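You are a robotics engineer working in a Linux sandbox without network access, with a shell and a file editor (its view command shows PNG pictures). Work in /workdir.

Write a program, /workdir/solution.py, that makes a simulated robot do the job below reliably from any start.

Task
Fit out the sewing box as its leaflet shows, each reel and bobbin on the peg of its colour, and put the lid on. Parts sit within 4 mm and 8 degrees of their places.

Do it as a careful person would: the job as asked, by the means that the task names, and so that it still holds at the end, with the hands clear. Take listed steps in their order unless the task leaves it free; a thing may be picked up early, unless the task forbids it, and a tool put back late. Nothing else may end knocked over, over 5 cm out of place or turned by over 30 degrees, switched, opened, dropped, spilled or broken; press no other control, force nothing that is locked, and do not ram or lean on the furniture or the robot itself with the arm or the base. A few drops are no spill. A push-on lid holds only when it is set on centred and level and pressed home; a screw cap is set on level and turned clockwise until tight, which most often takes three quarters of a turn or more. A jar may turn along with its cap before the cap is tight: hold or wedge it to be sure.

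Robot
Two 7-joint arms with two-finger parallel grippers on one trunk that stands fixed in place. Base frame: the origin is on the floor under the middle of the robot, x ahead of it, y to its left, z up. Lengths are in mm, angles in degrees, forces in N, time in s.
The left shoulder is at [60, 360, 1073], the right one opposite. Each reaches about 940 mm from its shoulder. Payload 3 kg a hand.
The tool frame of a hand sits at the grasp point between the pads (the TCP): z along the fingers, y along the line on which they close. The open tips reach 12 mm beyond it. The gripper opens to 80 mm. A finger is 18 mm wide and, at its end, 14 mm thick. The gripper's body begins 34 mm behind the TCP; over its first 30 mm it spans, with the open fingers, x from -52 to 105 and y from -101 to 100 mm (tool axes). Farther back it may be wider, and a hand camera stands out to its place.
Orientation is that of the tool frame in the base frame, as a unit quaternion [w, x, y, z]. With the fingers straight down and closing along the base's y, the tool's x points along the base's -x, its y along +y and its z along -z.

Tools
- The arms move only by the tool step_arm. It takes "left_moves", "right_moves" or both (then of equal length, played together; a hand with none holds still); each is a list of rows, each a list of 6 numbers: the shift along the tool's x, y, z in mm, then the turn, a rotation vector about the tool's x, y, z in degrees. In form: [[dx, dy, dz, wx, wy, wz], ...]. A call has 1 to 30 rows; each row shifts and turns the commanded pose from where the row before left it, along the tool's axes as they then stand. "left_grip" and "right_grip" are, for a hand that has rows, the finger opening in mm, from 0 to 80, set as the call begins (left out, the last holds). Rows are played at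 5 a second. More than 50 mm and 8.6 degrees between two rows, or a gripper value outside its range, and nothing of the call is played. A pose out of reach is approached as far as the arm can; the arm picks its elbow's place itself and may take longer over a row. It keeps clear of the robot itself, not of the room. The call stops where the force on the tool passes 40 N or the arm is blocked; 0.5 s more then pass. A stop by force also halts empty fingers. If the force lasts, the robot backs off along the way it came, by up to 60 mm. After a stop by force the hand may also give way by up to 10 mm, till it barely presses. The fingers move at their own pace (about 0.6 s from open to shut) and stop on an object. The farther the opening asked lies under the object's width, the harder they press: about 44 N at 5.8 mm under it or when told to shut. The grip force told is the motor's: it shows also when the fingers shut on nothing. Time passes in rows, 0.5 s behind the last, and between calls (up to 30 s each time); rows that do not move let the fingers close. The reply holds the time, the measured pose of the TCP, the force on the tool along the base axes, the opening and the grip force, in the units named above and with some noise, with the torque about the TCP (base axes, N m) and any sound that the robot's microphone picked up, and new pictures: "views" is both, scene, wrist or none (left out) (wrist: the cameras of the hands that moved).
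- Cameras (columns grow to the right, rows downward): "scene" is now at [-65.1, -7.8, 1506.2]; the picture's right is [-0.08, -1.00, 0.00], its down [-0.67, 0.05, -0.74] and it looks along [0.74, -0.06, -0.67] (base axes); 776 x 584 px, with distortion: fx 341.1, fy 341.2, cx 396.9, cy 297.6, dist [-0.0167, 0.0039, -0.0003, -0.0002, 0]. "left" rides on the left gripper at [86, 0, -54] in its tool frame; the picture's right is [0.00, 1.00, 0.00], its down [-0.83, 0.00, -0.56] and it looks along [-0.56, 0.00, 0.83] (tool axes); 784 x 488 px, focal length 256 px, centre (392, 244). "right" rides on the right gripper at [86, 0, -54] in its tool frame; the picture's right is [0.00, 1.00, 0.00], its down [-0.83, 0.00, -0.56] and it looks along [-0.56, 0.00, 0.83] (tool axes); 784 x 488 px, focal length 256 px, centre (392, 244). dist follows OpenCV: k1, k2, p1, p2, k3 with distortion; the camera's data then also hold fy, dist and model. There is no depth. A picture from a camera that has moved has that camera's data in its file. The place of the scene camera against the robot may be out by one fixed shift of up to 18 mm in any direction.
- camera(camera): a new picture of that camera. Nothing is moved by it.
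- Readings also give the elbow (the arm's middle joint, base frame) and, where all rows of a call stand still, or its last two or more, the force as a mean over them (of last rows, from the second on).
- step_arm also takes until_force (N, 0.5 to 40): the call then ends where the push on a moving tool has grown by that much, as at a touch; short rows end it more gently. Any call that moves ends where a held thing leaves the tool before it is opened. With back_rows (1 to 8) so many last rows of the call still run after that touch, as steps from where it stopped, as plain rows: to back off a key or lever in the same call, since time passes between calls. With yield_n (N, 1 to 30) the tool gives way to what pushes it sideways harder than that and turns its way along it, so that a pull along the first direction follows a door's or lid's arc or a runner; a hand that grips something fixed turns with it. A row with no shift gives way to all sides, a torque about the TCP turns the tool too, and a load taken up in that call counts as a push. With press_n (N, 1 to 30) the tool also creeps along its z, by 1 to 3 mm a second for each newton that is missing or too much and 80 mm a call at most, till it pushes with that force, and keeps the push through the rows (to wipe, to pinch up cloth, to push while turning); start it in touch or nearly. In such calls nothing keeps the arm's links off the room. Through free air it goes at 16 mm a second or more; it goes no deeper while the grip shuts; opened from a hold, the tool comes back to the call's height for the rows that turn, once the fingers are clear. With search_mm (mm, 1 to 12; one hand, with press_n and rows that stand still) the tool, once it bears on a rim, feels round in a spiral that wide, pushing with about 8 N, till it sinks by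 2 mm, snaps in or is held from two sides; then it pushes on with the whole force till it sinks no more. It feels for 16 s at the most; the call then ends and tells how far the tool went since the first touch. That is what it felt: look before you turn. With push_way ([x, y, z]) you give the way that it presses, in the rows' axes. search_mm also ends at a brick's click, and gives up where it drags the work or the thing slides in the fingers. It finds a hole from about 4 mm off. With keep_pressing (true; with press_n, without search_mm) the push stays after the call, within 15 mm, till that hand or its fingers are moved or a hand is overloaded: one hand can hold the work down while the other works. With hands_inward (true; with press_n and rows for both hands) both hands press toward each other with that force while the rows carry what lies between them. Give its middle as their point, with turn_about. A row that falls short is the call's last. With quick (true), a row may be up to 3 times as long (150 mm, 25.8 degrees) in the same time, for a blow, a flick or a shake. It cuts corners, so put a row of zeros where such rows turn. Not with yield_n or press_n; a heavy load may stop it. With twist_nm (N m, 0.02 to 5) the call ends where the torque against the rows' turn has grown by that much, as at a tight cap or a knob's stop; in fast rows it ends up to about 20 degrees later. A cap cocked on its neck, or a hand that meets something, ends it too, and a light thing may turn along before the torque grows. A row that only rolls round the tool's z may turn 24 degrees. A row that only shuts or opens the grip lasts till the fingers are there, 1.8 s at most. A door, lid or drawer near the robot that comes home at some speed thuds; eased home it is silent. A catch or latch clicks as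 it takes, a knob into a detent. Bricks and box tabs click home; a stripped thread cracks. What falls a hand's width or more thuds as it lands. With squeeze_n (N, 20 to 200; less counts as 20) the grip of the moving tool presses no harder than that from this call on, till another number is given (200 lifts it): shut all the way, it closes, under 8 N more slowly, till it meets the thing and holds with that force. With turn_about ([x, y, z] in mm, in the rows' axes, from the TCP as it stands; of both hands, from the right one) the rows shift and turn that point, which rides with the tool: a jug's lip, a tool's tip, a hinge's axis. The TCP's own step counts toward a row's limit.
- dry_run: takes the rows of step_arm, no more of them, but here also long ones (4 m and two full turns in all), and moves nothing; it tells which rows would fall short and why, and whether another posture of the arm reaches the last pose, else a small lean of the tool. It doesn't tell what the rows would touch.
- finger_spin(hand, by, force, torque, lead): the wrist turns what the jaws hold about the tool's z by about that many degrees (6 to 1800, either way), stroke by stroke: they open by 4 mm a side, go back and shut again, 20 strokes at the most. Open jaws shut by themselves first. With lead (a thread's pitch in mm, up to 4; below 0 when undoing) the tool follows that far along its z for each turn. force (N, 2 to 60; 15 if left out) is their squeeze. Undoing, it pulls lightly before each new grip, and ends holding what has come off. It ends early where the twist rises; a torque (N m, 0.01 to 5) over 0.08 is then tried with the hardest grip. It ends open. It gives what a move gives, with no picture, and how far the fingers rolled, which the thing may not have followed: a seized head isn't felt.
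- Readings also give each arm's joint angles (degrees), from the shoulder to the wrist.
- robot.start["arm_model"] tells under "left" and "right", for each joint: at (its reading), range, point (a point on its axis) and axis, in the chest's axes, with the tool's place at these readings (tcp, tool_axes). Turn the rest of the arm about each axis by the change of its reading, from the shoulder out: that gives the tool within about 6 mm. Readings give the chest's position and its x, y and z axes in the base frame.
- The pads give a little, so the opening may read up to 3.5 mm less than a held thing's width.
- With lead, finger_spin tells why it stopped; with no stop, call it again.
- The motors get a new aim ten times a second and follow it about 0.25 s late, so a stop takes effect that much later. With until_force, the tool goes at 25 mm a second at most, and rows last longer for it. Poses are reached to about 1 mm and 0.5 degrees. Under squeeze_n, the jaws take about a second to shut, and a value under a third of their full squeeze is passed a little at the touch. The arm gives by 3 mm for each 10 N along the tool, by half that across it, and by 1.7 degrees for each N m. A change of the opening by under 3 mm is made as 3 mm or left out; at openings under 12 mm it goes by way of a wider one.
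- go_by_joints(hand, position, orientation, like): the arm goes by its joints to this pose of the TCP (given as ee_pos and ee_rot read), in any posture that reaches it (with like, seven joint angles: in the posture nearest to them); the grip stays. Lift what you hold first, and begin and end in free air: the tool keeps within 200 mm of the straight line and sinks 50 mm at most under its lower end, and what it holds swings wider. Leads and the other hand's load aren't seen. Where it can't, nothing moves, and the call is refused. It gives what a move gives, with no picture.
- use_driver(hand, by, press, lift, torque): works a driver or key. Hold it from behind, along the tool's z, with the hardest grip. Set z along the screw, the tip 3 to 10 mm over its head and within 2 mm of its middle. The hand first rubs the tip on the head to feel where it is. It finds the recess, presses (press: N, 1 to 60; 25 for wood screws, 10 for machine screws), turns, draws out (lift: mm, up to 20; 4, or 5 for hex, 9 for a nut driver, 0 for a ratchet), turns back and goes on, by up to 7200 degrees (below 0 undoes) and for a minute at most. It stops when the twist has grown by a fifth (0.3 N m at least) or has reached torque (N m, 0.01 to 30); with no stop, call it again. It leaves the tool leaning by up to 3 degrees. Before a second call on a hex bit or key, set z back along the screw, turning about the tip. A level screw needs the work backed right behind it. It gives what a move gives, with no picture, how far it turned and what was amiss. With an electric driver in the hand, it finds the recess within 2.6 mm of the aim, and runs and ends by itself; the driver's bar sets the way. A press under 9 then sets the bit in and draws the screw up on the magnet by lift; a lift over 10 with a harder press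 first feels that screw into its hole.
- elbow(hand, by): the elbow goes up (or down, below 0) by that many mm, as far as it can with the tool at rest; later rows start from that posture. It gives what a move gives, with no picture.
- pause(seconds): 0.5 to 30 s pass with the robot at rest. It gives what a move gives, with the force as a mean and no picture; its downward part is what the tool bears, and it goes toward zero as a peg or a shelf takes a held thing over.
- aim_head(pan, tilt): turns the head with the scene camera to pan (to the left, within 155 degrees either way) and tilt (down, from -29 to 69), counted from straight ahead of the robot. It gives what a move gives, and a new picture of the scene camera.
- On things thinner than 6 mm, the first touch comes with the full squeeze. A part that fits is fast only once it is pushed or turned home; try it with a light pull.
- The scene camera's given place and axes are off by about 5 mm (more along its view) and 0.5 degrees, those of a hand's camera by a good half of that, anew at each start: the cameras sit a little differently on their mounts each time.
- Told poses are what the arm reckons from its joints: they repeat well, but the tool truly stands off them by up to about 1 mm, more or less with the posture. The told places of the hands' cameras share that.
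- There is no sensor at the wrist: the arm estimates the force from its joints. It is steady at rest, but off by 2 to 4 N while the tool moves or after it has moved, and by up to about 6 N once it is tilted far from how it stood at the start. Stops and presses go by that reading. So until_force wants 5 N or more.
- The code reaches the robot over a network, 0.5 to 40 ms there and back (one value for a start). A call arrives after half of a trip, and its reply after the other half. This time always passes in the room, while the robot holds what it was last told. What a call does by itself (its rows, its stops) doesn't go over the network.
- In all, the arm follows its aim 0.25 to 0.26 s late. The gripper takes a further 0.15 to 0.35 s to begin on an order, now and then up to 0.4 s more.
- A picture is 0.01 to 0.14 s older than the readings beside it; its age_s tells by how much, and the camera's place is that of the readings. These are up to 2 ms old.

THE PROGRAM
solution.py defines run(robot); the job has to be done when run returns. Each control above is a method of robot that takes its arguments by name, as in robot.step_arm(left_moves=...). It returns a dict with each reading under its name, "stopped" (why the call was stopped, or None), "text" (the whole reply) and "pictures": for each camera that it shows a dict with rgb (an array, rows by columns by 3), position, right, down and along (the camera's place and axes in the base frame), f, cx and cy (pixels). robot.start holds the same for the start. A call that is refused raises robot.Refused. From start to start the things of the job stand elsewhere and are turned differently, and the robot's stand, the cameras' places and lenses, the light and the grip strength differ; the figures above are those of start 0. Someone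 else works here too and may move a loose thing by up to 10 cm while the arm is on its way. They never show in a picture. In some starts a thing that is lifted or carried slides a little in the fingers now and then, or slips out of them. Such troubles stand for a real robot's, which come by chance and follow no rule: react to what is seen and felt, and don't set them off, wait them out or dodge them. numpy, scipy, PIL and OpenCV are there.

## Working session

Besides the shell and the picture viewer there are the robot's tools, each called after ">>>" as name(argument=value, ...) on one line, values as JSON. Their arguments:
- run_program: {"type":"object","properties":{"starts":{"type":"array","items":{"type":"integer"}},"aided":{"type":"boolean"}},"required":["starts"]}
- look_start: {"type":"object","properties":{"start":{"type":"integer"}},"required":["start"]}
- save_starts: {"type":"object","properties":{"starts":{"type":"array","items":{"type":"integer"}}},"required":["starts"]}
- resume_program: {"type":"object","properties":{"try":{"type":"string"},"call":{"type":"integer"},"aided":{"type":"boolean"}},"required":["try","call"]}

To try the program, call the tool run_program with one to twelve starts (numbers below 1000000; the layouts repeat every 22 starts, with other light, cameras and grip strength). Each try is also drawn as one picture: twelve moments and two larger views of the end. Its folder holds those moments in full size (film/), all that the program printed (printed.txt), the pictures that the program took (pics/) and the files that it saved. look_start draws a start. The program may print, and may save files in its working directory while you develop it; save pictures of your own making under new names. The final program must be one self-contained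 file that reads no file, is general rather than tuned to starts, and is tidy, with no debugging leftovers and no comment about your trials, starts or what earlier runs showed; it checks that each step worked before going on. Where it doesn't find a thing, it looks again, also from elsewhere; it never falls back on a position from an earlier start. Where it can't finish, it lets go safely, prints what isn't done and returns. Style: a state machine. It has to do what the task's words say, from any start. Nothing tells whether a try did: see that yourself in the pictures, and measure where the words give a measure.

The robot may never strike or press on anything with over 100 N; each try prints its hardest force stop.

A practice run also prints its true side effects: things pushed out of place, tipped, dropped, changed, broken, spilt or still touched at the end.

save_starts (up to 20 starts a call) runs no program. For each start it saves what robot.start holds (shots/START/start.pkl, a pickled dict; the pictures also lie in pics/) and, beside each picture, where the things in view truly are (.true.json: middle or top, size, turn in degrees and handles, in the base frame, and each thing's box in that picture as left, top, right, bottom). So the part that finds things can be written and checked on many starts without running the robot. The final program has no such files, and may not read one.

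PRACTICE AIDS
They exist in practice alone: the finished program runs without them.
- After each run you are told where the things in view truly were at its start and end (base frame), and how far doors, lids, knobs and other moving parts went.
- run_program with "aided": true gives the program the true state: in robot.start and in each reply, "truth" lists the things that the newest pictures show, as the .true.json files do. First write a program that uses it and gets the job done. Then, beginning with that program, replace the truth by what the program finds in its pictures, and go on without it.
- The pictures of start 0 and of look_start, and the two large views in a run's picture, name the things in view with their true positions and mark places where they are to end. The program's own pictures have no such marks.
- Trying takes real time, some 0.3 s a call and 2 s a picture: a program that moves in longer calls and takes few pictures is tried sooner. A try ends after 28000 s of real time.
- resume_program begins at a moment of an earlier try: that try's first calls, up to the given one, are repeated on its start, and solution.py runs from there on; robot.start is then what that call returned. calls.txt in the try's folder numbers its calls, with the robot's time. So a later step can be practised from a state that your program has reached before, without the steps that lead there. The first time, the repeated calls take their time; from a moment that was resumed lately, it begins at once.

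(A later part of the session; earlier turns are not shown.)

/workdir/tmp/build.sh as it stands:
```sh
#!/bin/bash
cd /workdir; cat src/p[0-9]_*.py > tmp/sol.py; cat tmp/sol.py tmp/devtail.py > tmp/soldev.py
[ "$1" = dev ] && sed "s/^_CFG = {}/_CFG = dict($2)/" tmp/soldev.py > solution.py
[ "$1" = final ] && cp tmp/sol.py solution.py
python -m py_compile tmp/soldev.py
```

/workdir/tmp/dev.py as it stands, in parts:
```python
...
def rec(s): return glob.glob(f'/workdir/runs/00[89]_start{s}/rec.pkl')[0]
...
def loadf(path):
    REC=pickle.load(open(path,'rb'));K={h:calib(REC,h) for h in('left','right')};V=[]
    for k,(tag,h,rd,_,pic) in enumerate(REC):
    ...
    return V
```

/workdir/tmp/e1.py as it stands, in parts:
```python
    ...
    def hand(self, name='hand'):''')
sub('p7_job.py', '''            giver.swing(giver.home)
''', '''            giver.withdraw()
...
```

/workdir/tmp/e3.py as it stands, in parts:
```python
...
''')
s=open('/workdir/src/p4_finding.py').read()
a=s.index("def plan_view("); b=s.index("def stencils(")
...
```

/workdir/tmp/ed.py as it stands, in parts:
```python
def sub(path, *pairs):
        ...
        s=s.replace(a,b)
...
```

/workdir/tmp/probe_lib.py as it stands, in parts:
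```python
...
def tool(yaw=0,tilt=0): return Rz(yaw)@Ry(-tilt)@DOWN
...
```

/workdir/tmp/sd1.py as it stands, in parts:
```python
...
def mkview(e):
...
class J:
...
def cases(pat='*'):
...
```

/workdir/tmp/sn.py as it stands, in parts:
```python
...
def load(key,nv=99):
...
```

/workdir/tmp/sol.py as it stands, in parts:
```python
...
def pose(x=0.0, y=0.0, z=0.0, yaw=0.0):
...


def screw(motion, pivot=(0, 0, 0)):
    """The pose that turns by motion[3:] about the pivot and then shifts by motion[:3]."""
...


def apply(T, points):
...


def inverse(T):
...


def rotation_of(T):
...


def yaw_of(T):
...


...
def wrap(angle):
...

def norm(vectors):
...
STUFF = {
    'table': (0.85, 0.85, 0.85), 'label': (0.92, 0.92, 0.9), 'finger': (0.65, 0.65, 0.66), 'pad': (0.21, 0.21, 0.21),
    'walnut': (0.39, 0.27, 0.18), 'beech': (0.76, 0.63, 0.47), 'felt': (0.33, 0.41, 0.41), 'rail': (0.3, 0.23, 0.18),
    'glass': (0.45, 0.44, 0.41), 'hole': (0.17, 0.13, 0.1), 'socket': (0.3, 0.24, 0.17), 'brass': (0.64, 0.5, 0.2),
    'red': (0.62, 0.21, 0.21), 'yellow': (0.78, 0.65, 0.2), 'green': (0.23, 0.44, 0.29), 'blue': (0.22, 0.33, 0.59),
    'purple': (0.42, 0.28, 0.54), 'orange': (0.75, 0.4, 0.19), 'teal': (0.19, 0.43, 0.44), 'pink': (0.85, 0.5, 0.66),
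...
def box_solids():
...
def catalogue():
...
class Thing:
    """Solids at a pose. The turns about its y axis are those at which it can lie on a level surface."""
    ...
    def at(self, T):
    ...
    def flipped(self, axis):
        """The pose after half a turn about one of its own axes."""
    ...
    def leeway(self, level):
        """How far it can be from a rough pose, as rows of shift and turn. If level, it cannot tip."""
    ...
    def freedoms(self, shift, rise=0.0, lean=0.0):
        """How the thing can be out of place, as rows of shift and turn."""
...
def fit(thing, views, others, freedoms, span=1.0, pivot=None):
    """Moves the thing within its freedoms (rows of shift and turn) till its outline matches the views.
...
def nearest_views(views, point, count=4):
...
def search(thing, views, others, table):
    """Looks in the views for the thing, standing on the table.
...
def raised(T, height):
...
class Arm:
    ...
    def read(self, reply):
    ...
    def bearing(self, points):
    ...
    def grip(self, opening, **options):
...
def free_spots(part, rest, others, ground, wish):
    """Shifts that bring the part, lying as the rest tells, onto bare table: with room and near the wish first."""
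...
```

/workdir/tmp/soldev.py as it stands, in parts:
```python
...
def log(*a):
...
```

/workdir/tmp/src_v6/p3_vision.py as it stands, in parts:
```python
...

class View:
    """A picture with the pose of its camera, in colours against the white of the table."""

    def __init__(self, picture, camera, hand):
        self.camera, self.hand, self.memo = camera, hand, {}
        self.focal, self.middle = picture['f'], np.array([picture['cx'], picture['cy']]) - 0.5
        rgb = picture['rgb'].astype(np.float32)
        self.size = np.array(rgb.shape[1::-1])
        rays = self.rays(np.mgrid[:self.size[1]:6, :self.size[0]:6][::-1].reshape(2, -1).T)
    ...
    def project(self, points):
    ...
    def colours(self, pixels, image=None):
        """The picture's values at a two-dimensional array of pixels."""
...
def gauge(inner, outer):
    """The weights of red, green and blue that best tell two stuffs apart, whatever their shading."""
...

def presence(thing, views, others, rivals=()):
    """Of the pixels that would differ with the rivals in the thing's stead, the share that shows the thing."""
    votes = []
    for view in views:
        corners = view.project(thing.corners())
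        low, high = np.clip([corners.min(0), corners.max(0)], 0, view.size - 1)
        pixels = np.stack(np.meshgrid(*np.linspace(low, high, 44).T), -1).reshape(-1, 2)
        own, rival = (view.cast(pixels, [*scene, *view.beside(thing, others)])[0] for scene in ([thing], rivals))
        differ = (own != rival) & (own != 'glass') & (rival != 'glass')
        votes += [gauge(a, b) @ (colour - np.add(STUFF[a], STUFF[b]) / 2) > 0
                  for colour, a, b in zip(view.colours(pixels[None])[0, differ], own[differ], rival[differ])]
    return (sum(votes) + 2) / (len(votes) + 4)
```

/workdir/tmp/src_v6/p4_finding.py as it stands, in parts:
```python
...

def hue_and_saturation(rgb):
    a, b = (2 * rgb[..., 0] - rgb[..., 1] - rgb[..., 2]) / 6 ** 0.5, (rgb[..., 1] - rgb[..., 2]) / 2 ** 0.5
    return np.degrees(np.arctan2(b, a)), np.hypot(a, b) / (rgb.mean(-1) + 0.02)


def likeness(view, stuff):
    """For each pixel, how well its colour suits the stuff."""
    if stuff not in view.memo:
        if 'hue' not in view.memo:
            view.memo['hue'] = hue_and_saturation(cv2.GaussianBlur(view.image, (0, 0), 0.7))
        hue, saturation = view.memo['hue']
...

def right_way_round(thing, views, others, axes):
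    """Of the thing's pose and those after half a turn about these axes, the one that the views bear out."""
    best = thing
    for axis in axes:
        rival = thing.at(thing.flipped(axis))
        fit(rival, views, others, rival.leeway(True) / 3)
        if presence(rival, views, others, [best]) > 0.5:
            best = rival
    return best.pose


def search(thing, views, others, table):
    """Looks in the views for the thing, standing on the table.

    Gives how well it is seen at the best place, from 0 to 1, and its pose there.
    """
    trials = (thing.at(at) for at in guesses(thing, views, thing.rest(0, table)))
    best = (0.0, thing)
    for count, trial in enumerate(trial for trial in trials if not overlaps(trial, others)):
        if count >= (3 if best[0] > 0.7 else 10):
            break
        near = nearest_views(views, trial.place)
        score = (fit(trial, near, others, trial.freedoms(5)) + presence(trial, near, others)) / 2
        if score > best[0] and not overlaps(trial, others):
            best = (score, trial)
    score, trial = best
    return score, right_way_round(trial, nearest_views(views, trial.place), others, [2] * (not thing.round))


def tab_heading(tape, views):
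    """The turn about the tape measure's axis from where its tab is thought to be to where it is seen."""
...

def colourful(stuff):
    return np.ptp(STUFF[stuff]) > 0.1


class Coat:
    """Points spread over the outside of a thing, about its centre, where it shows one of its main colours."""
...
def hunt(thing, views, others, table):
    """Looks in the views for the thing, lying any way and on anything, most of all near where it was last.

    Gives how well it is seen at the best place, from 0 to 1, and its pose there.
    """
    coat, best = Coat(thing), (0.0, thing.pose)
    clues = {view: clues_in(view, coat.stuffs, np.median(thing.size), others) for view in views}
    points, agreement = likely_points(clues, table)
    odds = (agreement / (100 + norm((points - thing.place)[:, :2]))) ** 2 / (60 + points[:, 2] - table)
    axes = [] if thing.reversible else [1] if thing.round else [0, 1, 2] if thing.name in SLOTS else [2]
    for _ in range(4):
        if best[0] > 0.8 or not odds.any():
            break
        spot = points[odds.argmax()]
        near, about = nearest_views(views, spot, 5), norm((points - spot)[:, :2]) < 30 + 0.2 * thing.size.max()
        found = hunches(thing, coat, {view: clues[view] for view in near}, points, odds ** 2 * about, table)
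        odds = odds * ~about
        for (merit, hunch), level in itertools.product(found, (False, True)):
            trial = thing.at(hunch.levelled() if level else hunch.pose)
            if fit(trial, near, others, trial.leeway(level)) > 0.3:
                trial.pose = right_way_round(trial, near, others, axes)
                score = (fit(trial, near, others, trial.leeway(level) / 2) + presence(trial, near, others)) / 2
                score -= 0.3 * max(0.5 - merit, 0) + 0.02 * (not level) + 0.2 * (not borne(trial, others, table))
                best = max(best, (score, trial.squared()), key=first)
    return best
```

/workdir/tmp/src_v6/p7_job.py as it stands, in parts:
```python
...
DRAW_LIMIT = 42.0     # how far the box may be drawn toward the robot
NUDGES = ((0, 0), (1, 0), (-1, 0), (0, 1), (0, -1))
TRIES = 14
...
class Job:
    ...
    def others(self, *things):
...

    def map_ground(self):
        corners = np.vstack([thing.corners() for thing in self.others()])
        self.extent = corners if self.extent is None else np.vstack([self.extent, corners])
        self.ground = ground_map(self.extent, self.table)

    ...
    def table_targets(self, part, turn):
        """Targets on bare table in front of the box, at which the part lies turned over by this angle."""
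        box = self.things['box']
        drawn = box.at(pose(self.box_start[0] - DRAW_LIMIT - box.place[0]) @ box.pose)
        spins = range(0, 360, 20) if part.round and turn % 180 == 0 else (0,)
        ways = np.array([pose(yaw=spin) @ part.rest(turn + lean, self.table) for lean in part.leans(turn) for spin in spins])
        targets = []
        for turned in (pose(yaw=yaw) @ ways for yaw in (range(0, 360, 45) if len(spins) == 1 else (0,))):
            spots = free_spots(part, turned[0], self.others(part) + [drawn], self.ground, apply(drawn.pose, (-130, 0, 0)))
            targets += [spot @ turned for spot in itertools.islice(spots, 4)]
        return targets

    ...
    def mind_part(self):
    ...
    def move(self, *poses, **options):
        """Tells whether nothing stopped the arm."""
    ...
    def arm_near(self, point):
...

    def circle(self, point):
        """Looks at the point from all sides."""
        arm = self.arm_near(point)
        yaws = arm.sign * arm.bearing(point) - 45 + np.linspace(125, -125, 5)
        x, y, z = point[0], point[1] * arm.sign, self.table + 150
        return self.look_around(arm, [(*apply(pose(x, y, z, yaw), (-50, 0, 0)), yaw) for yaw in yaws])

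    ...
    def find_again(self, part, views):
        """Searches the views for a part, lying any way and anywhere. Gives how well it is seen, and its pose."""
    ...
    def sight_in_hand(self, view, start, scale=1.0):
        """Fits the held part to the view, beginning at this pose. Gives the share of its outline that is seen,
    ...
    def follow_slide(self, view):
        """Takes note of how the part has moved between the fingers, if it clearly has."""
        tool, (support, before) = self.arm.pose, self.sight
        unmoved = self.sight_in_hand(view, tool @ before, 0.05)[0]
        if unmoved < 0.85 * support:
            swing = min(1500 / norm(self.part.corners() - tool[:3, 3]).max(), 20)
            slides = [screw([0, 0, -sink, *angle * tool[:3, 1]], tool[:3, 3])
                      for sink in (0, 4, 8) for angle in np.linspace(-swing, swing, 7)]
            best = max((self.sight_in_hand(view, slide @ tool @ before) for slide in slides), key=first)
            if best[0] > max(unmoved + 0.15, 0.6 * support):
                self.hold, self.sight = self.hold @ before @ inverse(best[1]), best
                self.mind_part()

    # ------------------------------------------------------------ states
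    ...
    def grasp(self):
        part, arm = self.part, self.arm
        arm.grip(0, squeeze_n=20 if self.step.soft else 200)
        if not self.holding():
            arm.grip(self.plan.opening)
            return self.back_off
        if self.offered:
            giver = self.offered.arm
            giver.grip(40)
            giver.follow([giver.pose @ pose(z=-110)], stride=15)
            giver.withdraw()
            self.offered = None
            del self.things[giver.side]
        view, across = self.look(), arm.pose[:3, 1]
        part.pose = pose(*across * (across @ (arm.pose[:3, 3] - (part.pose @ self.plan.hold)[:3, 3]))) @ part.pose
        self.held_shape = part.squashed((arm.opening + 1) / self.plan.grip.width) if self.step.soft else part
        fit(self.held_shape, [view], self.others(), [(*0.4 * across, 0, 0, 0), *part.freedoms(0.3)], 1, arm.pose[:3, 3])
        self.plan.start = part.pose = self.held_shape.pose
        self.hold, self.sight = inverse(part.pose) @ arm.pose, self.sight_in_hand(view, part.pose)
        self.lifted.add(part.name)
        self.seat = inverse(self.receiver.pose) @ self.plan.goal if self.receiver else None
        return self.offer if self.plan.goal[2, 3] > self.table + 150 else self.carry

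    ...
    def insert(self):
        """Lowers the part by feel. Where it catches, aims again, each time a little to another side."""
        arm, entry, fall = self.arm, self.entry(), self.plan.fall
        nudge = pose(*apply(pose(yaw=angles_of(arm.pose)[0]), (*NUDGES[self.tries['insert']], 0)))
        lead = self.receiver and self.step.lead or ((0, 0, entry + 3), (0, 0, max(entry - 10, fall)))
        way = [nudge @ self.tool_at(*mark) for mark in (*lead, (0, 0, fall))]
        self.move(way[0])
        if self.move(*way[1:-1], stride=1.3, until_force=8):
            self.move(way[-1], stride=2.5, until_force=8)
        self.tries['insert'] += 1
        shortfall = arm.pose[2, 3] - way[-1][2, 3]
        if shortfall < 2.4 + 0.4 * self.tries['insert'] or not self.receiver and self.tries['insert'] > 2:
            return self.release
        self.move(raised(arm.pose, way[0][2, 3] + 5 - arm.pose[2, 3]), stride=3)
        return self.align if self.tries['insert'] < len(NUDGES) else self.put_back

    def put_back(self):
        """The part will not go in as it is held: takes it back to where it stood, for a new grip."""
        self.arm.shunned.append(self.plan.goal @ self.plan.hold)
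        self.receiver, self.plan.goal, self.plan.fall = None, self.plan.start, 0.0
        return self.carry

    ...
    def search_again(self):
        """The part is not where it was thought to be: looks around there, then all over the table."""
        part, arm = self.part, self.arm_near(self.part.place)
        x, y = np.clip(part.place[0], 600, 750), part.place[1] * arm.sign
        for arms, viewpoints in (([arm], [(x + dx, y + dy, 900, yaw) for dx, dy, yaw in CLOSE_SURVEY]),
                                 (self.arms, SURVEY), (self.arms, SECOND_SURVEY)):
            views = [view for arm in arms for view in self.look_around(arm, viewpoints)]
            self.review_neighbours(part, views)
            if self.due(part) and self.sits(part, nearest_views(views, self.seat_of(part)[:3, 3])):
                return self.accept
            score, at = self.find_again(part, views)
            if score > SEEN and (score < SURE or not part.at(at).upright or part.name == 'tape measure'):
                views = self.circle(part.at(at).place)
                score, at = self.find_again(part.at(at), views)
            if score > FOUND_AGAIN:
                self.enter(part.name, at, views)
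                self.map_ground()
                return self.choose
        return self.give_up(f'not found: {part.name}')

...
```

View /workdir/tmp/a.png

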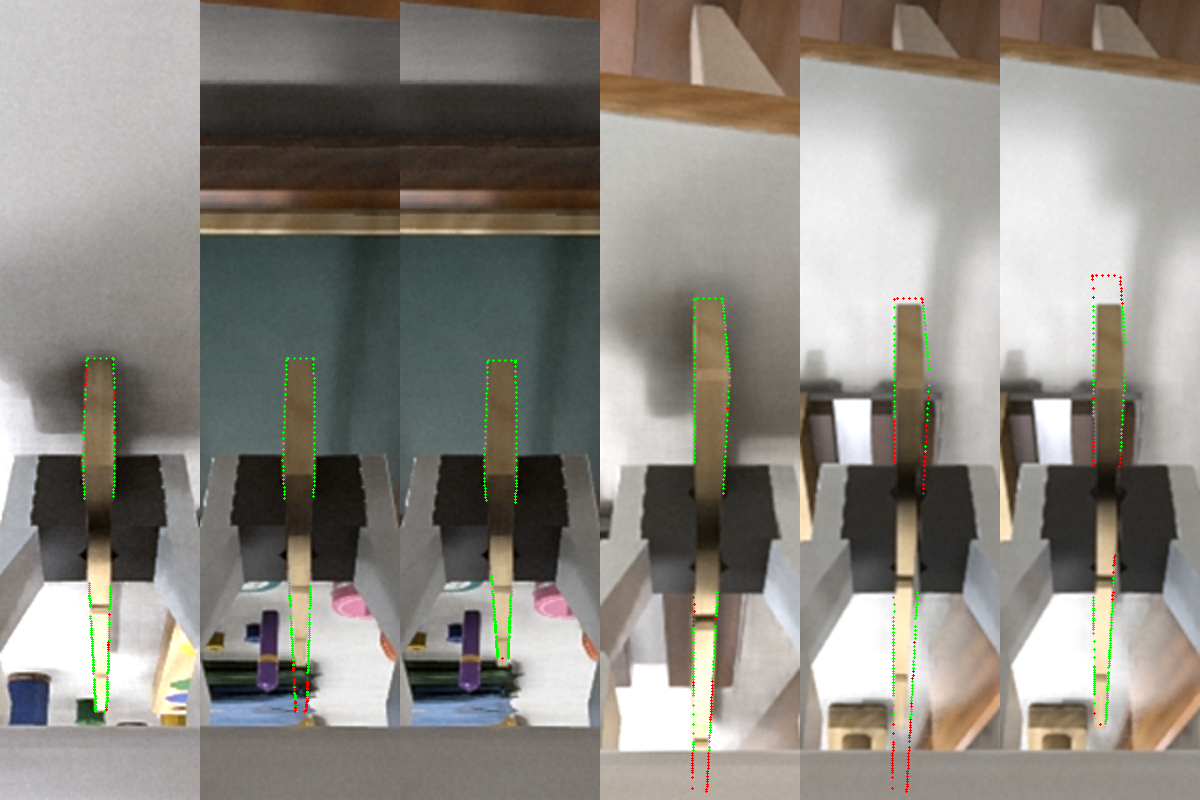

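```bash
cd /workdir/tmp; cat > e4.py <<'E'
from ed import sub
sub('p3_vision.py','''def presence(thing, views, others, rivals=()):
    """Of the pixels that would differ with the rivals in the thing's stead, the share that shows the thing."""
    votes = []
    for view in views:
        corners = view.project(thing.corners())
''','''def favours(colours, stuff, rival):
    """Which of the colours speak for the stuff against the rival. Where the table is expected, anything may lie."""
    if stuff == 'table':
        return ~favours(colours, rival, stuff)
    nearer = (colours - np.add(STUFF[stuff], STUFF[rival]) / 2) @ gauge(stuff, rival) > 0
    hues, own_hue = hue_and_saturation(colours)[0], hue_and_saturation(np.array(STUFF[stuff]))[0]
    return nearer & (abs(wrap(hues - own_hue)) < 35) if rival == 'table' and colourful(stuff) else nearer


def presence(thing, views, others, rivals=()):
    """Of the pixels that would differ with the rivals in the thing's stead, the share that shows the thing."""
    votes = []
    for view in views:
        corners = view.project(np.vstack([each.corners() for each in (thing, *rivals)]))
''','''        votes += [gauge(a, b) @ (colour - np.add(STUFF[a], STUFF[b]) / 2) > 0
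                  for colour, a, b in zip(view.colours(pixels[None])[0, differ], own[differ], rival[differ])]
''','''        colours = view.colours(pixels[None])[0]
        for a, b in set(zip(own[differ], rival[differ])):
            votes += list(favours(colours[(own == a) & (rival == b)], a, b))
''','''class View:''','''def hue_and_saturation(rgb):
    a, b = (2 * rgb[..., 0] - rgb[..., 1] - rgb[..., 2]) / 6 ** 0.5, (rgb[..., 1] - rgb[..., 2]) / 2 ** 0.5
    return np.degrees(np.arctan2(b, a)), np.hypot(a, b) / (rgb.mean(-1) + 0.02)


def colourful(stuff):
    return np.ptp(STUFF[stuff]) > 0.1


class View:''')
sub('p4_finding.py','''def hue_and_saturation(rgb):
    a, b = (2 * rgb[..., 0] - rgb[..., 1] - rgb[..., 2]) / 6 ** 0.5, (rgb[..., 1] - rgb[..., 2]) / 2 ** 0.5
    return np.degrees(np.arctan2(b, a)), np.hypot(a, b) / (rgb.mean(-1) + 0.02)


''','','''def colourful(stuff):
    return np.ptp(STUFF[stuff]) > 0.1


''','')
E
python e4.py; ./build.sh; cat > sd4.py <<'E'
from sd1 import *
for f in 'ab':
  for r in pickle.load(open('sdres_%s.pkl'%f,'rb')):
    if 'rs' not in r or r['s0']<0.2 or r['u']>0.92*r['s0']: continue
    o=[o for o in cases(r['run']) if any(e['k']==r['k'] for e in o['later'])][0];e=[e for e in o['later'] if e['k']==r['k']][0]
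    before=o['sight'][1]
    view=mkview(e);j=J(o,e);tool=e['tool'];b=j.held_shape.at(tool@before)
    c=[(s,presence(j.held_shape.at(tool@T),[view],j.o,[b]),T) for s,T in r['rs'] if s>r['u']+0.1]
    if not c: continue
    def sh(x):
        d=x[2]@inverse(before);return '| %.2f %.2f '%x[:2]+str(np.r_[d[[0,2],3],rotation_of(d)[1]].round(1))
    b1=max(c,key=first);b2=max(c,key=lambda x:x[0]+0.5*x[1])
    print(r['run'][1:3]+r['run'][-3:],r['k'],r['name'][:11].ljust(11),'s0 %.2f u %.2f'%(r['s0'],r['u']),sh(b1),sh(b2) if b2 is not b1 else '')
E
python sd4.py | sed 's/  */ /g; s/\[ /[/g; s/ \]/]/g'
```

```text
17t46 136 red reel s0 0.67 u 0.18 | 0.70 0.84 [2.7 5.2 5.9] | 0.68 0.89 [3.7 4.7 -0.8]
17t46 138 red reel s0 0.67 u 0.18 | 0.69 0.82 [3.5 4.8 -0.5] 
17t46 143 red reel s0 0.67 u 0.24 | 0.68 0.90 [3.5 4.7 0.9] 
17t46 145 red reel s0 0.67 u 0.18 | 0.68 0.86 [3.6 4.7 1.] 
17t46 150 red reel s0 0.67 u 0.22 | 0.73 0.90 [3.6 4.6 1.4] 
17t46 152 red reel s0 0.67 u 0.16 | 0.73 0.84 [3.6 4.6 1.5] 
17t46 267 yellow bobb s0 0.57 u 0.10 | 0.88 0.94 [1.5 2.6 0.2] 
17t46 269 yellow bobb s0 0.57 u 0.10 | 0.65 0.87 [1.6 2.7 0.1] | 0.65 0.87 [1.5 2.7 0.2]
17t46 385 thimble s0 0.77 u 0.19 | 0.69 0.91 [0.8 1.9 -6.3] 
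17t46 387 thimble s0 0.77 u 0.31 | 0.77 0.80 [0.7 2.5 -6.5] 
17t46 410 pincushion s0 0.69 u 0.39 | 0.56 0.75 [0.1 0.6 5.2] 
17t46 452 button tin s0 0.65 u 0.59 | 0.83 0.52 [1.2 -2.3 5.9] 
17t47 312 needle case s0 0.83 u 0.49 | 0.60 0.65 [-0.2 -0.1 -6.8] 
17t47 475 lid s0 0.60 u 0.54 | 0.74 0.83 [-0.5 1. 0.1] 
17t47 491 lid s0 0.60 u 0.50 | 0.75 0.84 [-0.4 1.1 0.] 
17t47 493 lid s0 0.60 u 0.52 | 0.75 0.87 [-0.2 0.7 -0.4] 
17t48 151 second shor s0 0.95 u 0.83 | 0.98 0.54 [0.7 4.8 5.8] | 0.96 0.74 [0.5 2.7 0.2]
17t48 153 second shor s0 0.95 u 0.81 | 0.96 0.88 [0.5 2.7 0.3] 
17t48 197 red reel s0 0.71 u 0.56 | 0.68 0.64 [0.2 0.4 1.2] 
17t48 199 red reel s0 0.71 u 0.61 | 0.75 0.84 [-0. 0.2 -1.3] 
17t48 385 needle case s0 0.91 u 0.18 | 0.74 0.99 [1.2 6.5 0.3] 
17t48 387 needle case s0 0.91 u 0.12 | 0.67 0.89 [1.2 6.6 0.3] 
17t48 480 button tin s0 0.97 u 0.71 | 0.92 0.46 [1.6 -2. 4.2] | 0.92 0.70 [0.8 0.4 -4.8]
17t48 482 button tin s0 0.97 u 0.76 | 0.90 0.61 [1.3 -0.8 0.1] 
17t49 157 yellow reel s0 0.65 u 0.51 | 0.61 0.65 [0.2 0.2 1.2] 
17t49 338 button tin s0 0.57 u 0.50 | 0.94 0.75 [1.3 -1.1 2.] 
17t49 363 needle case s0 0.33 u 0.29 | 0.49 0.59 [-0. 0.9 6.8] 
17t50 66 long divide s0 0.87 u 0.72 | 0.99 0.80 [0. 0.1 5.8] 
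17t50 68 long divide s0 0.87 u 0.65 | 0.84 0.41 [0.6 2.3 6.2] 
17t50 110 second shor s0 0.90 u 0.61 | 0.97 0.15 [0.1 0.4 6.7] 
17t50 112 second shor s0 0.90 u 0.68 | 0.97 0.16 [0.2 0.6 6.7] 
17t50 120 second shor s0 0.90 u 0.70 | 0.97 0.16 [0.2 0.6 6.7] 
17t50 276 red bobbin s0 0.85 u 0.14 | 0.88 0.92 [0.3 1.8 0.2] 
17t50 278 red bobbin s0 0.85 u 0.13 | 0.84 0.93 [0.3 1.8 0.1] 
17t50 300 yellow bobb s0 0.42 u 0.20 | 0.73 0.94 [0.9 1.5 -0.1] 
17t50 302 yellow bobb s0 0.42 u 0.14 | 0.65 0.73 [1.4 2.5 6.2] 
17t50 410 thimble s0 0.84 u 0.30 | 0.68 0.93 [0.3 0.8 0.1] 
17t50 412 thimble s0 0.84 u 0.42 | 0.79 0.75 [0.5 0.8 -0.2] 
17t50 436 pincushion s0 0.52 u 0.40 | 0.51 0.59 [-0.7 0.7 -1.4] 
17t52 369 pincushion s0 0.60 u 0.51 | 0.65 0.59 [-0.4 -0.9 4.9] 
17t52 413 button tin s0 0.68 u 0.58 | 0.70 0.59 [0.8 -1.9 5.9] 
18t55 72 long divide s0 0.98 u 0.86 | 0.96 0.67 [0.5 2.2 1.7] 
18t55 77 long divide s0 0.98 u 0.62 | 0.96 0.89 [-0. 0.9 -1.1] 
18t55 79 long divide s0 0.98 u 0.57 | 0.93 0.88 [0.7 1.6 -0.3] 
18t58 48 long divide s0 0.71 u 0.32 | 0.71 0.68 [-0. 8.4 5.7] 
18t58 50 long divide s0 0.71 u 0.41 | 0.75 0.49 [0.9 8.8 5.9] 
21t59 124 rack s0 0.77 u 0.16 | 0.74 0.93 [-0.9 0.1 6.] 
21t59 126 rack s0 0.77 u 0.12 | 0.74 0.91 [-0.9 0.1 6.1] | 0.74 0.93 [-0.9 0.2 6.1]
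21t61 88 second shor s0 0.90 u 0.65 | 0.96 0.21 [-0. 2.1 6.5] 
21t61 90 second shor s0 0.90 u 0.66 | 0.97 0.17 [0.5 2.7 12.2] 
21t61 170 red reel s0 0.77 u 0.57 | 0.72 0.62 [0.6 0.5 2.1] | 0.72 0.65 [0.9 0.4 2.2]
21t61 172 red reel s0 0.77 u 0.61 | 0.74 0.65 [0.8 0.4 2.2] 
21t62 572 pincushion s0 0.68 u 0.48 | 0.59 0.87 [0.1 -0. 4.3] 
22t64 66 first short s0 0.69 u 0.57 | 0.74 0.44 [0.1 0.3 6.2] 
22t64 68 first short s0 0.69 u 0.63 | 0.73 0.31 [0.8 4. 13.2] 
```

```bash
cd /workdir; sed -n '/#66 /,/#92 /p' runs/022_start64/log.txt | grep -v "^    search" | sed 's/  */ /g' | cut -c1-150 | head -48; echo; sed -n '/#110 /,/#122 /p' runs/017_start50/log.txt | grep "#\|STATE" | sed 's/  */ /g' | cut -c1-150;  echo; sed -n '/#88 /,/#97 /p' runs/021_start61/log.txt | grep "#\|STATE" | sed 's/  */ /g' | cut -c1-150
```

```text
 #66 l 1 {'views': 'wrist'} t130 [773.8, 28.2, 839.7] F [0.1, -0.3, 0.0] o 4.0 
 SLIDE [-0.2 2.83 -0.16 6.25 0.07 0.32] 0.69 > 0.74
 fit box [66] sup 0.80 at [792.26 -9.48 740.4 ] d [-0.4 -0.27 0.19] [0. 0. 0.14]
 #67 l 5 {'until_force': 10} t133 [773.9, 28.7, 809.3] F [-0.3, -0.7, 1.1] o 4.0 
 #68 l 1 {'views': 'wrist'} t133 [773.8, 28.8, 809.3] F [-0.4, -0.8, 1.1] o 4.0 
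 fit box [66, 68] sup 0.78 at [792.21 -9.52 740.58] d [-0.05 -0.03 0.3 ] [0. 0. 0.01]
STATE insert first short divider
 #69 l 2 t134 [774.9, 29.0, 803.8] F [-0.7, -0.9, 0.9] o 4.0 
 #70 l 23 {'until_force': 8} t140 [773.0, 28.8, 784.4] F [-1.6, 0.2, 5.3] o 4.0 
 #71 l 5 {'until_force': 8} t141 [773.2, 28.6, 780.4] F [-0.2, -0.2, 0.7] o 4.0 STOP stopped in row 5 (left hand): the force on the tool changed 
 #72 l 11 t144 [773.5, 28.5, 809.5] F [-0.1, -0.4, -4.9] o 4.0 
STATE align first short divider
 #73 l 5 {'until_force': 10} t146 [773.2, 28.7, 841.5] F [-0.2, -0.5, -3.7] o 4.0 
 #74 l 1 {'views': 'wrist'} t147 [773.2, 28.7, 841.4] F [-0.2, -0.4, -3.7] o 4.0 
 fit box [74] sup 0.04 at [794.28 -7.47 741.33] d [2.07 2.05 0.98] [ 0. 0. -0.07]
 fit box [74] sup 0.07 at [799.23 -17.05 741.15] d [ 7.02 -7.54 0.8 ] [ 0. 0. -3.12]
 presence box 0.24
STATE put_back first short divider
STATE carry first short divider
 #75 l 5 t150 [772.8, 28.5, 856.2] F [0.1, 0.5, -2.2] o 4.0 
 #76 l 18 t154 [635.0, 260.3, 816.5] F [0.6, -0.1, 0.5] o 4.0 
STATE align first short divider
 #77 l 2 {'until_force': 10} t155 [633.7, 260.1, 816.9] F [0.2, -0.2, -0.7] o 4.0 
 #78 l 1 {'views': 'wrist'} t156 [634.4, 259.8, 816.5] F [-1.0, -0.7, -0.6] o 4.0 
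 SLIDE [-0.12 5.49 -1.04 12.3 -0.05 0.36] 0.74 > 0.54
 #79 l 5 {'until_force': 10} t158 [637.8, 260.8, 808.9] F [1.5, -0.7, 3.6] o 4.2 STOP stopped in row 4 (left hand): the force on the tool changed 
 #80 l 1 {'views': 'wrist'} t158 [638.0, 260.4, 808.4] F [1.6, -0.8, 4.4] o 4.2 
STATE insert first short divider
 #81 l 3 t160 [641.3, 261.1, 804.9] F [1.2, -0.3, 6.6] o 4.4 STOP stopped in row 3 (left hand): the force on the tool passed i 
 #82 l 29 {'until_force': 8} t162 [642.7, 259.7, 804.4] F [0.9, -1.3, 5.3] o 4.3 STOP stopped in row 7 (left hand): the force on the tool changed 
 #83 l 8 t164 [644.1, 260.7, 800.1] F [-3.1, -1.5, 33.7] o 4.9 
STATE align first short divider
 #84 l 5 {'until_force': 10} t166 [630.7, 260.8, 812.6] F [-0.1, -0.1, 0.8] o 4.0 
 #85 l 1 {'views': 'wrist'} t167 [630.8, 260.8, 812.6] F [-0.1, 0.1, 0.8] o 4.0 
 #86 l 4 {'until_force': 10} t169 [633.7, 261.4, 804.1] F [-0.2, -0.2, 4.5] o 4.3 STOP stopped in row 3 (left hand): the force on the tool changed 
 #87 l 1 {'views': 'wrist'} t169 [632.8, 261.0, 803.8] F [0.1, 0.5, 6.5] o 4.3 
STATE insert first short divider
 #88 l 2 t171 [638.1, 261.2, 801.1] F [1.1, 1.0, 4.9] o 4.5 STOP stopped in row 2 (left hand): the force on the tool passed i 
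 #89 l 25 {'until_force': 8} t172 [637.8, 261.7, 801.4] F [0.5, 1.0, 3.7] o 4.4 STOP stopped in row 5 (left hand): the force on the tool changed 
 #90 l 7 t174 [639.6, 262.5, 799.2] F [-4.4, 2.4, 31.7] o 4.8 
STATE align first short divider
 #91 l 4 {'until_force': 10} t176 [632.4, 259.5, 813.9] F [-0.7, 0.6, -0.8] o 4.0 
 #92 l 1 {'views': 'wrist'} t177 [632.6, 259.5, 814.0] F [-0.6, 0.6, -0.7] o 4.0 

 #110 l 1 {'views': 'wrist'} t211 [756.7, -48.1, 840.3] F [0.2, 1.1, 1.3] o 4.2 
 #111 l 5 {'until_force': 10} t213 [755.7, -48.5, 809.0] F [-1.0, 0.2, 2.5] o 4.2 
 #112 l 1 {'views': 'wrist'} t214 [755.7, -48.3, 808.6] F [-1.0, 0.3, 2.3] o 4.2 
STATE insert second short divider
 #113 l 2 t215 [758.2, -47.7, 804.0] F [-0.6, 0.6, 1.8] o 4.2 
 #114 l 23 {'until_force': 8} t220 [754.5, -48.3, 779.9] F [0.3, -0.2, 1.6] o 4.2 
 #115 l 4 {'until_force': 8} t221 [755.3, -48.7, 776.7] F [-2.3, 1.3, 6.2] o 4.2 
 #116 l 13 t225 [755.3, -48.1, 806.8] F [-1.0, -0.3, -0.1] o 4.2 
STATE align second short divider
 #117 l 5 {'until_force': 10} t227 [755.6, -47.8, 839.7] F [-0.1, 0.3, -0.2] o 4.2 
 #118 l 1 {'views': 'wrist'} t227 [755.6, -47.8, 839.7] F [-0.2, 0.3, -0.1] o 4.2 
 #119 l 5 {'until_force': 10} t230 [753.9, -48.1, 808.1] F [-0.2, 0.8, 2.5] o 4.2 
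 #120 l 1 {'views': 'wrist'} t230 [754.0, -48.0, 808.4] F [-0.2, 0.7, 2.5] o 4.2 
STATE insert second short divider
 #121 l 2 t231 [756.6, -48.4, 803.6] F [-1.2, 0.3, 1.4] o 4.2 
 #122 l 23 {'until_force': 8} t236 [753.4, -48.5, 780.9] F [2.2, 0.3, 2.2] o 4.2 

 #88 l 1 {'views': 'wrist'} t173 [742.0, -47.8, 839.8] F [-0.2, -0.5, -1.6] o 4.1 
 #89 l 4 {'until_force': 10} t176 [742.1, -47.2, 810.1] F [-0.9, -0.7, -0.1] o 4.1 
 #90 l 1 {'views': 'wrist'} t176 [742.0, -47.3, 810.1] F [-0.9, -0.8, -0.1] o 4.1 
STATE insert second short divider
 #91 l 2 t178 [743.7, -47.9, 804.5] F [-0.1, 0.0, -0.2] o 4.1 
 #92 l 23 {'until_force': 8} t183 [741.8, -47.8, 781.8] F [2.4, -0.7, -0.3] o 4.1 
 #93 l 4 {'until_force': 8} t184 [741.8, -47.8, 777.0] F [-0.6, -0.6, 2.2] o 4.1 
STATE release second short divider
 #94 l 6 {'left_grip': 15.0} t186 [741.8, -48.0, 775.1] F [1.0, 0.1, -2.9] o 15.1 
 #95 l 7 t188 [741.8, -47.5, 804.2] F [0.2, 0.5, -2.8] o 15.1 
 #96 l 3 {'left_grip': 80.0} t190 [742.0, -47.2, 848.5] F [1.0, 0.5, -0.9] o 79.8 
STATE check second short divider
 #97 l 1 {'views': 'wrist'} t190 [742.0, -47.2, 848.4] F [0.8, 0.4, -0.9] o 79.8 
```

```bash
cd /workdir; python - <<'E'
import glob,re
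for f in sorted(glob.glob('runs/01[5-7]_*/log.txt')+glob.glob('runs/02*/log.txt')):
    L=open(f).read().split('\n');i=0;seq={}
    states=[(k,l) for k,l in enumerate(L) if l.startswith('STATE')]
    cur=[]
    for (k,l),(k2,l2) in zip(states,states[1:]):
        if l.startswith('STATE insert'):
            zs=[float(re.search(r'\[[-\d.]+, [-\d.]+, ([\d.]+)\] F',x).group(1)) for x in L[k+1:k2] if x.startswith('  #') and '] F' in x]
            cur.append(min(zs) if zs else 0)
            if not l2.startswith('STATE align'):
                if len(cur)>1: print(f[5:16],l[13:],cur,l2.split()[1])
                cur=[]
E
```

```text
015_start24 second short divider [790.3, 773.2] release
015_start27 pincushion [800.8, 790.4] release
015_start28 lid [855.7, 860.1] put_back
015_start28 lid [860.0, 856.6] put_back
015_start28 lid [850.3, 850.9] put_back
015_start28 lid [848.5, 851.0] put_back
016_start25 second short divider [777.0, 776.4] put_back
016_start39 lid [848.3, 848.2] put_back
016_start39 lid [847.4, 851.4] put_back
016_start40 rack [814.4, 803.4] release
017_start46 red reel [856.7, 857.1, 809.0] release
017_start47 lid [846.9, 847.1, 846.8, 847.4, 846.6] release
017_start48 long divider [788.6, 789.0, 798.1, 790.1, 788.3] put_back
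017_start50 second short divider [776.7, 776.5] release
017_start50 blue reel [840.2, 842.5, 791.4] release
017_start52 second short divider [796.7, 774.0] release
021_start59 second short divider [779.9, 772.3] release
021_start59 rack [812.9, 800.6] release
021_start60 first short divider [797.4, 774.1] release
022_start63 yellow reel [783.4, 783.3, 783.2] release
022_start64 first short divider [780.4, 800.1, 799.2, 800.1] release
022_start65 green reel [841.9, 842.9, 793.9] release
022_start65 red bobbin [834.4, 835.3, 820.1] release
022_start65 thimble [768.1, 768.1, 767.8] release
```

```bash
cd /workdir/tmp; cat > e4.py <<'E'
from ed import sub
sub('p7_job.py','''        tool, (support, before) = self.arm.pose, self.sight
        unmoved = self.sight_in_hand(view, tool @ before, 0.05)[0]
        if unmoved < 0.85 * support:
            swing = min(1500 / norm(self.part.corners() - tool[:3, 3]).max(), 20)
            slides = [screw([0, 0, -sink, *angle * tool[:3, 1]], tool[:3, 3])
                      for sink in (0, 4, 8) for angle in np.linspace(-swing, swing, 7)]
            best = max((self.sight_in_hand(view, slide @ tool @ before) for slide in slides), key=first)
            if best[0] > max(unmoved + 0.15, 0.6 * support):
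                self.hold, self.sight = self.hold @ before @ inverse(best[1]), best
                self.mind_part()
''','''        tool, (support, before), shape, found = self.arm.pose, self.sight, self.held_shape, []
        unmoved = self.sight_in_hand(view, tool @ before, 0.05)[0]
        if unmoved >= 0.85 * support:
            return
        swing = min(1500 / norm(self.part.corners() - tool[:3, 3]).max(), 20)
        for sink, angle in itertools.product((0, 4, 8), np.linspace(-swing, swing, 7)):
            sight = self.sight_in_hand(view, screw([0, 0, -sink, *angle * tool[:3, 1]], tool[:3, 3]) @ tool @ before)
            moved = presence(shape.at(tool @ sight[1]), [view], self.others(), [shape.at(tool @ before)])
            if sight[0] > max(unmoved + 0.15, 0.6 * support) and moved > 0.6:
                found.append((sight[0] + moved / 2, sight))
        if found:
            self.sight = max(found, key=first)[1]
            self.hold = self.hold @ before @ inverse(self.sight[1])
            self.mind_part()
''','''        """Lowers the part by feel. Where it catches, aims again, each time a little to another side."""
''','''        """Lowers the part by feel. Where it catches, aims again, each time a little to another side.

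        A part that jams when it is well in is let go, to settle: pulling it out might lift the box.
        """
''','''        self.move(way[0])
        if self.move(*way[1:-1], stride=1.3, until_force=8):
''','''        if self.move(way[0], until_force=10) and self.move(*way[1:-1], stride=1.3, until_force=8):
''','''        if shortfall < 2.4 + 0.4 * self.tries['insert'] or not self.receiver and self.tries['insert'] > 2:
            return self.release
        self.move(raised(arm.pose, way[0][2, 3] + 5 - arm.pose[2, 3]), stride=3)
''','''        if shortfall < max(2.4 + 0.4 * self.tries['insert'], entry - fall - WELL_IN):
            return self.release
        if not self.receiver and self.tries['insert'] > 2:
            return self.release
        self.move(raised(arm.pose, max(way[0][2, 3] - arm.pose[2, 3], 0) + 5), stride=3)
''','''NUDGES = (''','''WELL_IN = 13.0        # from how far in a part cannot fall out
NUDGES = (''','''        """The part will not go in as it is held: takes it back to where it stood, for a new grip."""
        self.arm.shunned.append(self.plan.goal @ self.plan.hold)
        self.receiver, self.plan.goal, self.plan.fall = None, self.plan.start, 0.0
''','''        """The part will not go in as it is held: takes it back to where it stood, or to the table, for a new grip."""
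        part, plan = self.part, self.plan
        self.arm.shunned.append(plan.goal @ plan.hold)
        if self.aloft(plan.start):
            rest = pose(yaw=yaw_of(plan.goal)) @ part.rest(0, self.table)
            plan.start = next(free_spots(part, rest, self.others(part), self.ground, self.forecourt())) @ rest
        self.receiver, plan.goal, plan.fall = None, plan.start, 0.0
''','''self.offer if self.plan.goal[2, 3] > self.table + 150 else''','''self.offer if self.aloft(self.plan.goal) else''',
'''    def map_ground(self):''','''    def aloft(self, at):
        return at[2, 3] > self.table + 150

    def forecourt(self):
        """The spot in front of the box where things are best set down."""
        return self.box_start - (DRAW_LIMIT + 130, 0, 0)

    def map_ground(self):''',
'''self.ground, apply(drawn.pose, (-130, 0, 0)))''','''self.ground, self.forecourt())''',
'''    def circle(self, point):
        """Looks at the point from all sides."""
        arm = self.arm_near(point)
        yaws = arm.sign * arm.bearing(point) - 45 + np.linspace(125, -125, 5)
        x, y, z = point[0], point[1] * arm.sign, self.table + 150
''','''    def circle(self, thing):
        """Looks at the thing from all sides."""
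        point, arm = thing.place, self.arm_near(thing.place)
        yaws = arm.sign * arm.bearing(point) - 45 + np.linspace(125, -125, 5)
        x, y, z = point[0], point[1] * arm.sign, max(self.table + 150, thing.corners()[:, 2].max() + 90)
''','''                views = self.circle(part.at(at).place)
                score, at = self.find_again(part.at(at), views)
''','''                views = self.circle(part.at(at))
                score, at = max((score - 0.1, at), self.find_again(part.at(at), views), key=first)
''')
E
python e4.py; ./build.sh; cat det2.py | head -50
```

```text
from dev import *
class R:
    start=pickle.load(open('/workdir/shots/0/start.pkl','rb'))
S0=sol.search;SC={}
def s2(t,*a,**k):
    r=S0(t,*a,**k);SC[t.name]=r[0];return r
sol.search=s2
for s in map(int,sys.argv[1:]):
    t0=time.time();V=[v for v in loadf(rec(s)) if v.tag in('s0','s1','s2','s4')];job=Job(R());miss=job.find_all(V)
    P=pickle.load(open(f'/workdir/tmp/det{s}.pkl','rb'));o=[]
    for n,t in job.things.items():
        e=norm(P[n][:3,3]-t.pose[:3,3]);a=0 if t.round else wrap(yaw_of(P[n])-yaw_of(t.pose))
        if n=='lid': a=wrap(2*a)/2
        if e>2 or abs(a)>1.5: o.append((n,round(e,1),round(a)))
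    print(s,round(time.time()-t0),miss,o,{n:round(float(x),2) for n,x in SC.items() if x<.75},flush=True)
```

```bash
cd /workdir/tmp; export OMP_NUM_THREADS=1; (python det2.py 0 1 2 3 4 5 6 7 8 9 10 > d_a.txt 2>&1 & python det2.py 11 12 13 14 15 16 17 18 19 20 21 > d_b.txt 2>&1; wait); cat d_a.txt d_b.txt | cut -c1-220
```

```text
0 14 [] [('box', np.float64(2.7), 0), ('button tin', np.float64(2.7), 0), ('tape measure', np.float64(2.3), 0), ('pincushion', np.float64(2.9), 0), ('needle case', np.float64(2.2), 0), ('red reel', np.float64(2.4), 0), (
1 14 [] [('box', np.float64(2.5), 0), ('lid', np.float64(3.6), 0), ('button tin', np.float64(3.6), 0), ('tape measure', np.float64(2.2), 0), ('pincushion', np.float64(3.1), 0), ('needle case', np.float64(2.3), 0), ('red 
2 14 [] [] {'blue reel': 0.75}
3 14 [] [('button tin', np.float64(2.2), 0)] {'blue reel': 0.74}
4 14 [] [] {}
5 13 [] [('box', np.float64(3.1), -180), ('lid', np.float64(4.0), 0), ('button tin', np.float64(3.3), 0), ('tape measure', np.float64(3.1), 0), ('pincushion', np.float64(3.2), 0), ('needle case', np.float64(2.8), 0), ('r
6 14 [] [('box', np.float64(2.1), 0), ('button tin', np.float64(2.9), 0), ('tape measure', np.float64(2.0), 0), ('pincushion', np.float64(2.6), 0), ('needle case', np.float64(2.1), 0), ('blue bobbin', np.float64(2.1), 0)
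7 14 [] [('box', np.float64(2.2), 0), ('lid', np.float64(3.2), 0), ('button tin', np.float64(3.0), 0), ('pincushion', np.float64(2.2), 0), ('yellow reel', np.float64(2.6), 0), ('thimble', np.float64(2.1), 0), ('green bob
8 15 [] [] {'blue reel': 0.71}
9 16 [] [] {'needle case': 0.74, 'blue reel': 0.75}
10 15 [] [] {}
11 15 [] [('lid', np.float64(2.4), 0)] {'blue reel': 0.72}
12 15 [] [] {}
13 13 [] [('box', np.float64(2.6), 180), ('lid', np.float64(3.5), 0), ('button tin', np.float64(3.3), 0), ('tape measure', np.float64(2.3), 0), ('pincushion', np.float64(2.7), 0), ('needle case', np.float64(2.1), 0), ('r
14 14 [] [] {'blue reel': 0.73}
15 14 [] [] {}
16 14 [] [('lid', np.float64(2.4), 0), ('button tin', np.float64(2.5), 0), ('needle case', np.float64(2.0), 0)] {'blue reel': 0.7}
17 14 [] [] {}
18 14 [] [('second short divider', np.float64(2.0), 0)] {'needle case': 0.63}
19 15 [] [] {'blue reel': 0.73}
20 15 [] [('box', np.float64(2.1), 0), ('lid', np.float64(3.3), 0), ('button tin', np.float64(2.3), 0), ('tape measure', np.float64(2.1), 0), ('pincushion', np.float64(2.4), 0), ('green reel', np.float64(2.1), 0), ('blue
21 15 [] [] {}
```

```bash
cd /workdir/tmp; export OMP_NUM_THREADS=1; cat > d4.py <<'E'
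from dev import *
for s in range(22):
    V=[v for v in loadf(rec(s)) if v.tag in('s0','s1','s2','s4')]
    P=pickle.load(open(f'/workdir/tmp/det{s}.pkl','rb'))
    box=Thing('box',box_solids());sc,at=search(box,V,[],740.)
    b=box.at(at);near=nearest_views(V,b.place);r=b.at(b.flipped(2));fit(r,near,[],r.leeway(True)/3)
    print(s,'ref %.0f now %.0f'%(yaw_of(P['box']),yaw_of(at)),'%.2f'%sc,'rival %.2f'%presence(r,near,[],[b]))
E
python d4.py; grep -h "search box" ../runs/01[5-7]*/log.txt ../runs/02*/log.txt | sed 's/.*]), //' | cut -d, -f1 | sort | uniq -c
```

```text
0 ref 0 now 0 0.84 rival 0.48
1 ref -0 now -0 0.89 rival 0.46
2 ref 0 now 0 0.93 rival 0.32
3 ref -0 now -0 0.93 rival 0.38
4 ref 0 now 0 0.93 rival 0.29
5 ref 0 now 180 0.87 rival 0.83
6 ref 0 now 0 0.87 rival 0.39
7 ref 0 now 0 0.92 rival 0.36
8 ref -0 now -0 0.88 rival 0.44
9 ref -0 now -0 0.93 rival 0.28
10 ref -0 now -0 0.93 rival 0.29
11 ref -0 now -0 0.92 rival 0.33
12 ref 0 now 0 0.93 rival 0.34
13 ref 0 now -180 0.87 rival 0.79
14 ref -0 now -0 0.92 rival 0.39
15 ref 0 now 0 0.92 rival 0.33
16 ref 0 now 0 0.91 rival 0.35
17 ref 0 now 0 0.92 rival 0.35
18 ref 0 now 0 0.90 rival 0.24
19 ref 0 now 0 0.91 rival 0.39
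20 ref -0 now -0 0.86 rival 0.45
21 ref -0 now -0 0.94 rival 0.27
     29 0
      1 2
```

```bash
cd /workdir/tmp; export OMP_NUM_THREADS=1; cat > e4.py <<'E'
from ed import sub
sub('p4_finding.py','''def right_way_round(thing, views, others, axes):''','''def right_way_round(thing, views, others, axes, freedoms):''',
'''fit(rival, views, others, rival.leeway(True) / 3)''','''fit(rival, views, others, freedoms)''',
'''    score, trial = best
    return score, right_way_round(trial, nearest_views(views, trial.place), others, [2] * (not thing.round))
''','''    score, trial = best
    if thing.round or not score:
        return score, trial.pose
    return score, right_way_round(trial, nearest_views(views, trial.place), others, [2], trial.freedoms(2))
''','''right_way_round(trial, near, others, axes)''','''right_way_round(trial, near, others, axes, trial.leeway(level) / 3)''')
E
python e4.py; ./build.sh; cat > d4.py <<'E'
from dev import *
for s in map(int,sys.argv[1:]):
    V=[v for v in loadf(rec(s)) if v.tag in('s0','s1','s2','s4')]
    P=pickle.load(open(f'/workdir/tmp/det{s}.pkl','rb'));M={n:Thing(n,x) for n,x in catalogue().items()};o=[];O=[]
    for n in ('box','lid','rack','holder'):
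        sc,at=search(M[n],V,O,740.)
        b=M[n].at(at);near=nearest_views(V,b.place);r=b.at(b.flipped(2));fit(r,near,O,r.freedoms(2))
        if n!='lid': o.append('%s %.0f %.2f'%(n,wrap(yaw_of(P[n])-yaw_of(at)),presence(r,near,O,[b])))
        O.append(b)
    print(s,o)
E
(python d4.py 0 1 2 3 4 5 6 7 8 9 10 > d_a.txt 2>&1 & python d4.py 11 12 13 14 15 16 17 18 19 20 21 > d_b.txt 2>&1; wait); cat d_a.txt d_b.txt
```

```text
0 ['box 0 0.21', 'rack 0 0.08', 'holder -0 0.04']
1 ['box 0 0.21', 'rack -0 0.09', 'holder 0 0.02']
2 ['box 0 0.20', 'rack 0 0.07', 'holder 0 0.03']
3 ['box 0 0.18', 'rack 0 0.11', 'holder -0 0.08']
4 ['box 0 0.22', 'rack 0 0.05', 'holder 0 0.03']
5 ['box 0 0.25', 'rack -0 0.10', 'holder 0 0.04']
6 ['box 0 0.24', 'rack 0 0.10', 'holder 0 0.02']
7 ['box 0 0.22', 'rack -0 0.07', 'holder 0 0.04']
8 ['box 0 0.35', 'rack -0 0.11', 'holder 0 0.06']
9 ['box 0 0.20', 'rack 0 0.05', 'holder -0 0.04']
10 ['box 0 0.19', 'rack -0 0.09', 'holder -0 0.06']
11 ['box 0 0.20', 'rack 0 0.11', 'holder -0 0.06']
12 ['box 0 0.21', 'rack 0 0.09', 'holder -0 0.16']
13 ['box 0 0.31', 'rack -0 0.10', 'holder 0 0.14']
14 ['box 0 0.20', 'rack 0 0.10', 'holder 0 0.08']
15 ['box 0 0.28', 'rack -0 0.07', 'holder -0 0.05']
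16 ['box 0 0.22', 'rack 0 0.06', 'holder -0 0.07']
17 ['box 0 0.21', 'rack 0 0.10', 'holder -0 0.03']
18 ['box 0 0.23', 'rack -0 0.08', 'holder -0 0.05']
19 ['box 0 0.23', 'rack -0 0.06', 'holder 0 0.17']
20 ['box 0 0.22', 'rack 0 0.16', 'holder 0 0.03']
21 ['box 0 0.18', 'rack 0 0.07', 'holder 0 0.03']
```

```bash
cd /workdir/tmp; ./build.sh dev; tail -1 ../solution.py; grep -n "^_CFG" ../solution.py; OMP_NUM_THREADS=1 timeout 300 python plansim.py 0 2>&1 | tail -3 | cut -c1-200
```

```text
    except Exception: log(_tb.format_exc()); print('CRASH', _tb.format_exc()[-300:])
1907:_CFG = dict()
0 3 PULL17 ld:r8/20/20@-60 PULL25 rr:r6/25/25^6 t:r14/30/30^6 p:r6/-25/-25^17 bt:r5/-20/-20^16 l:l0/5/5
```

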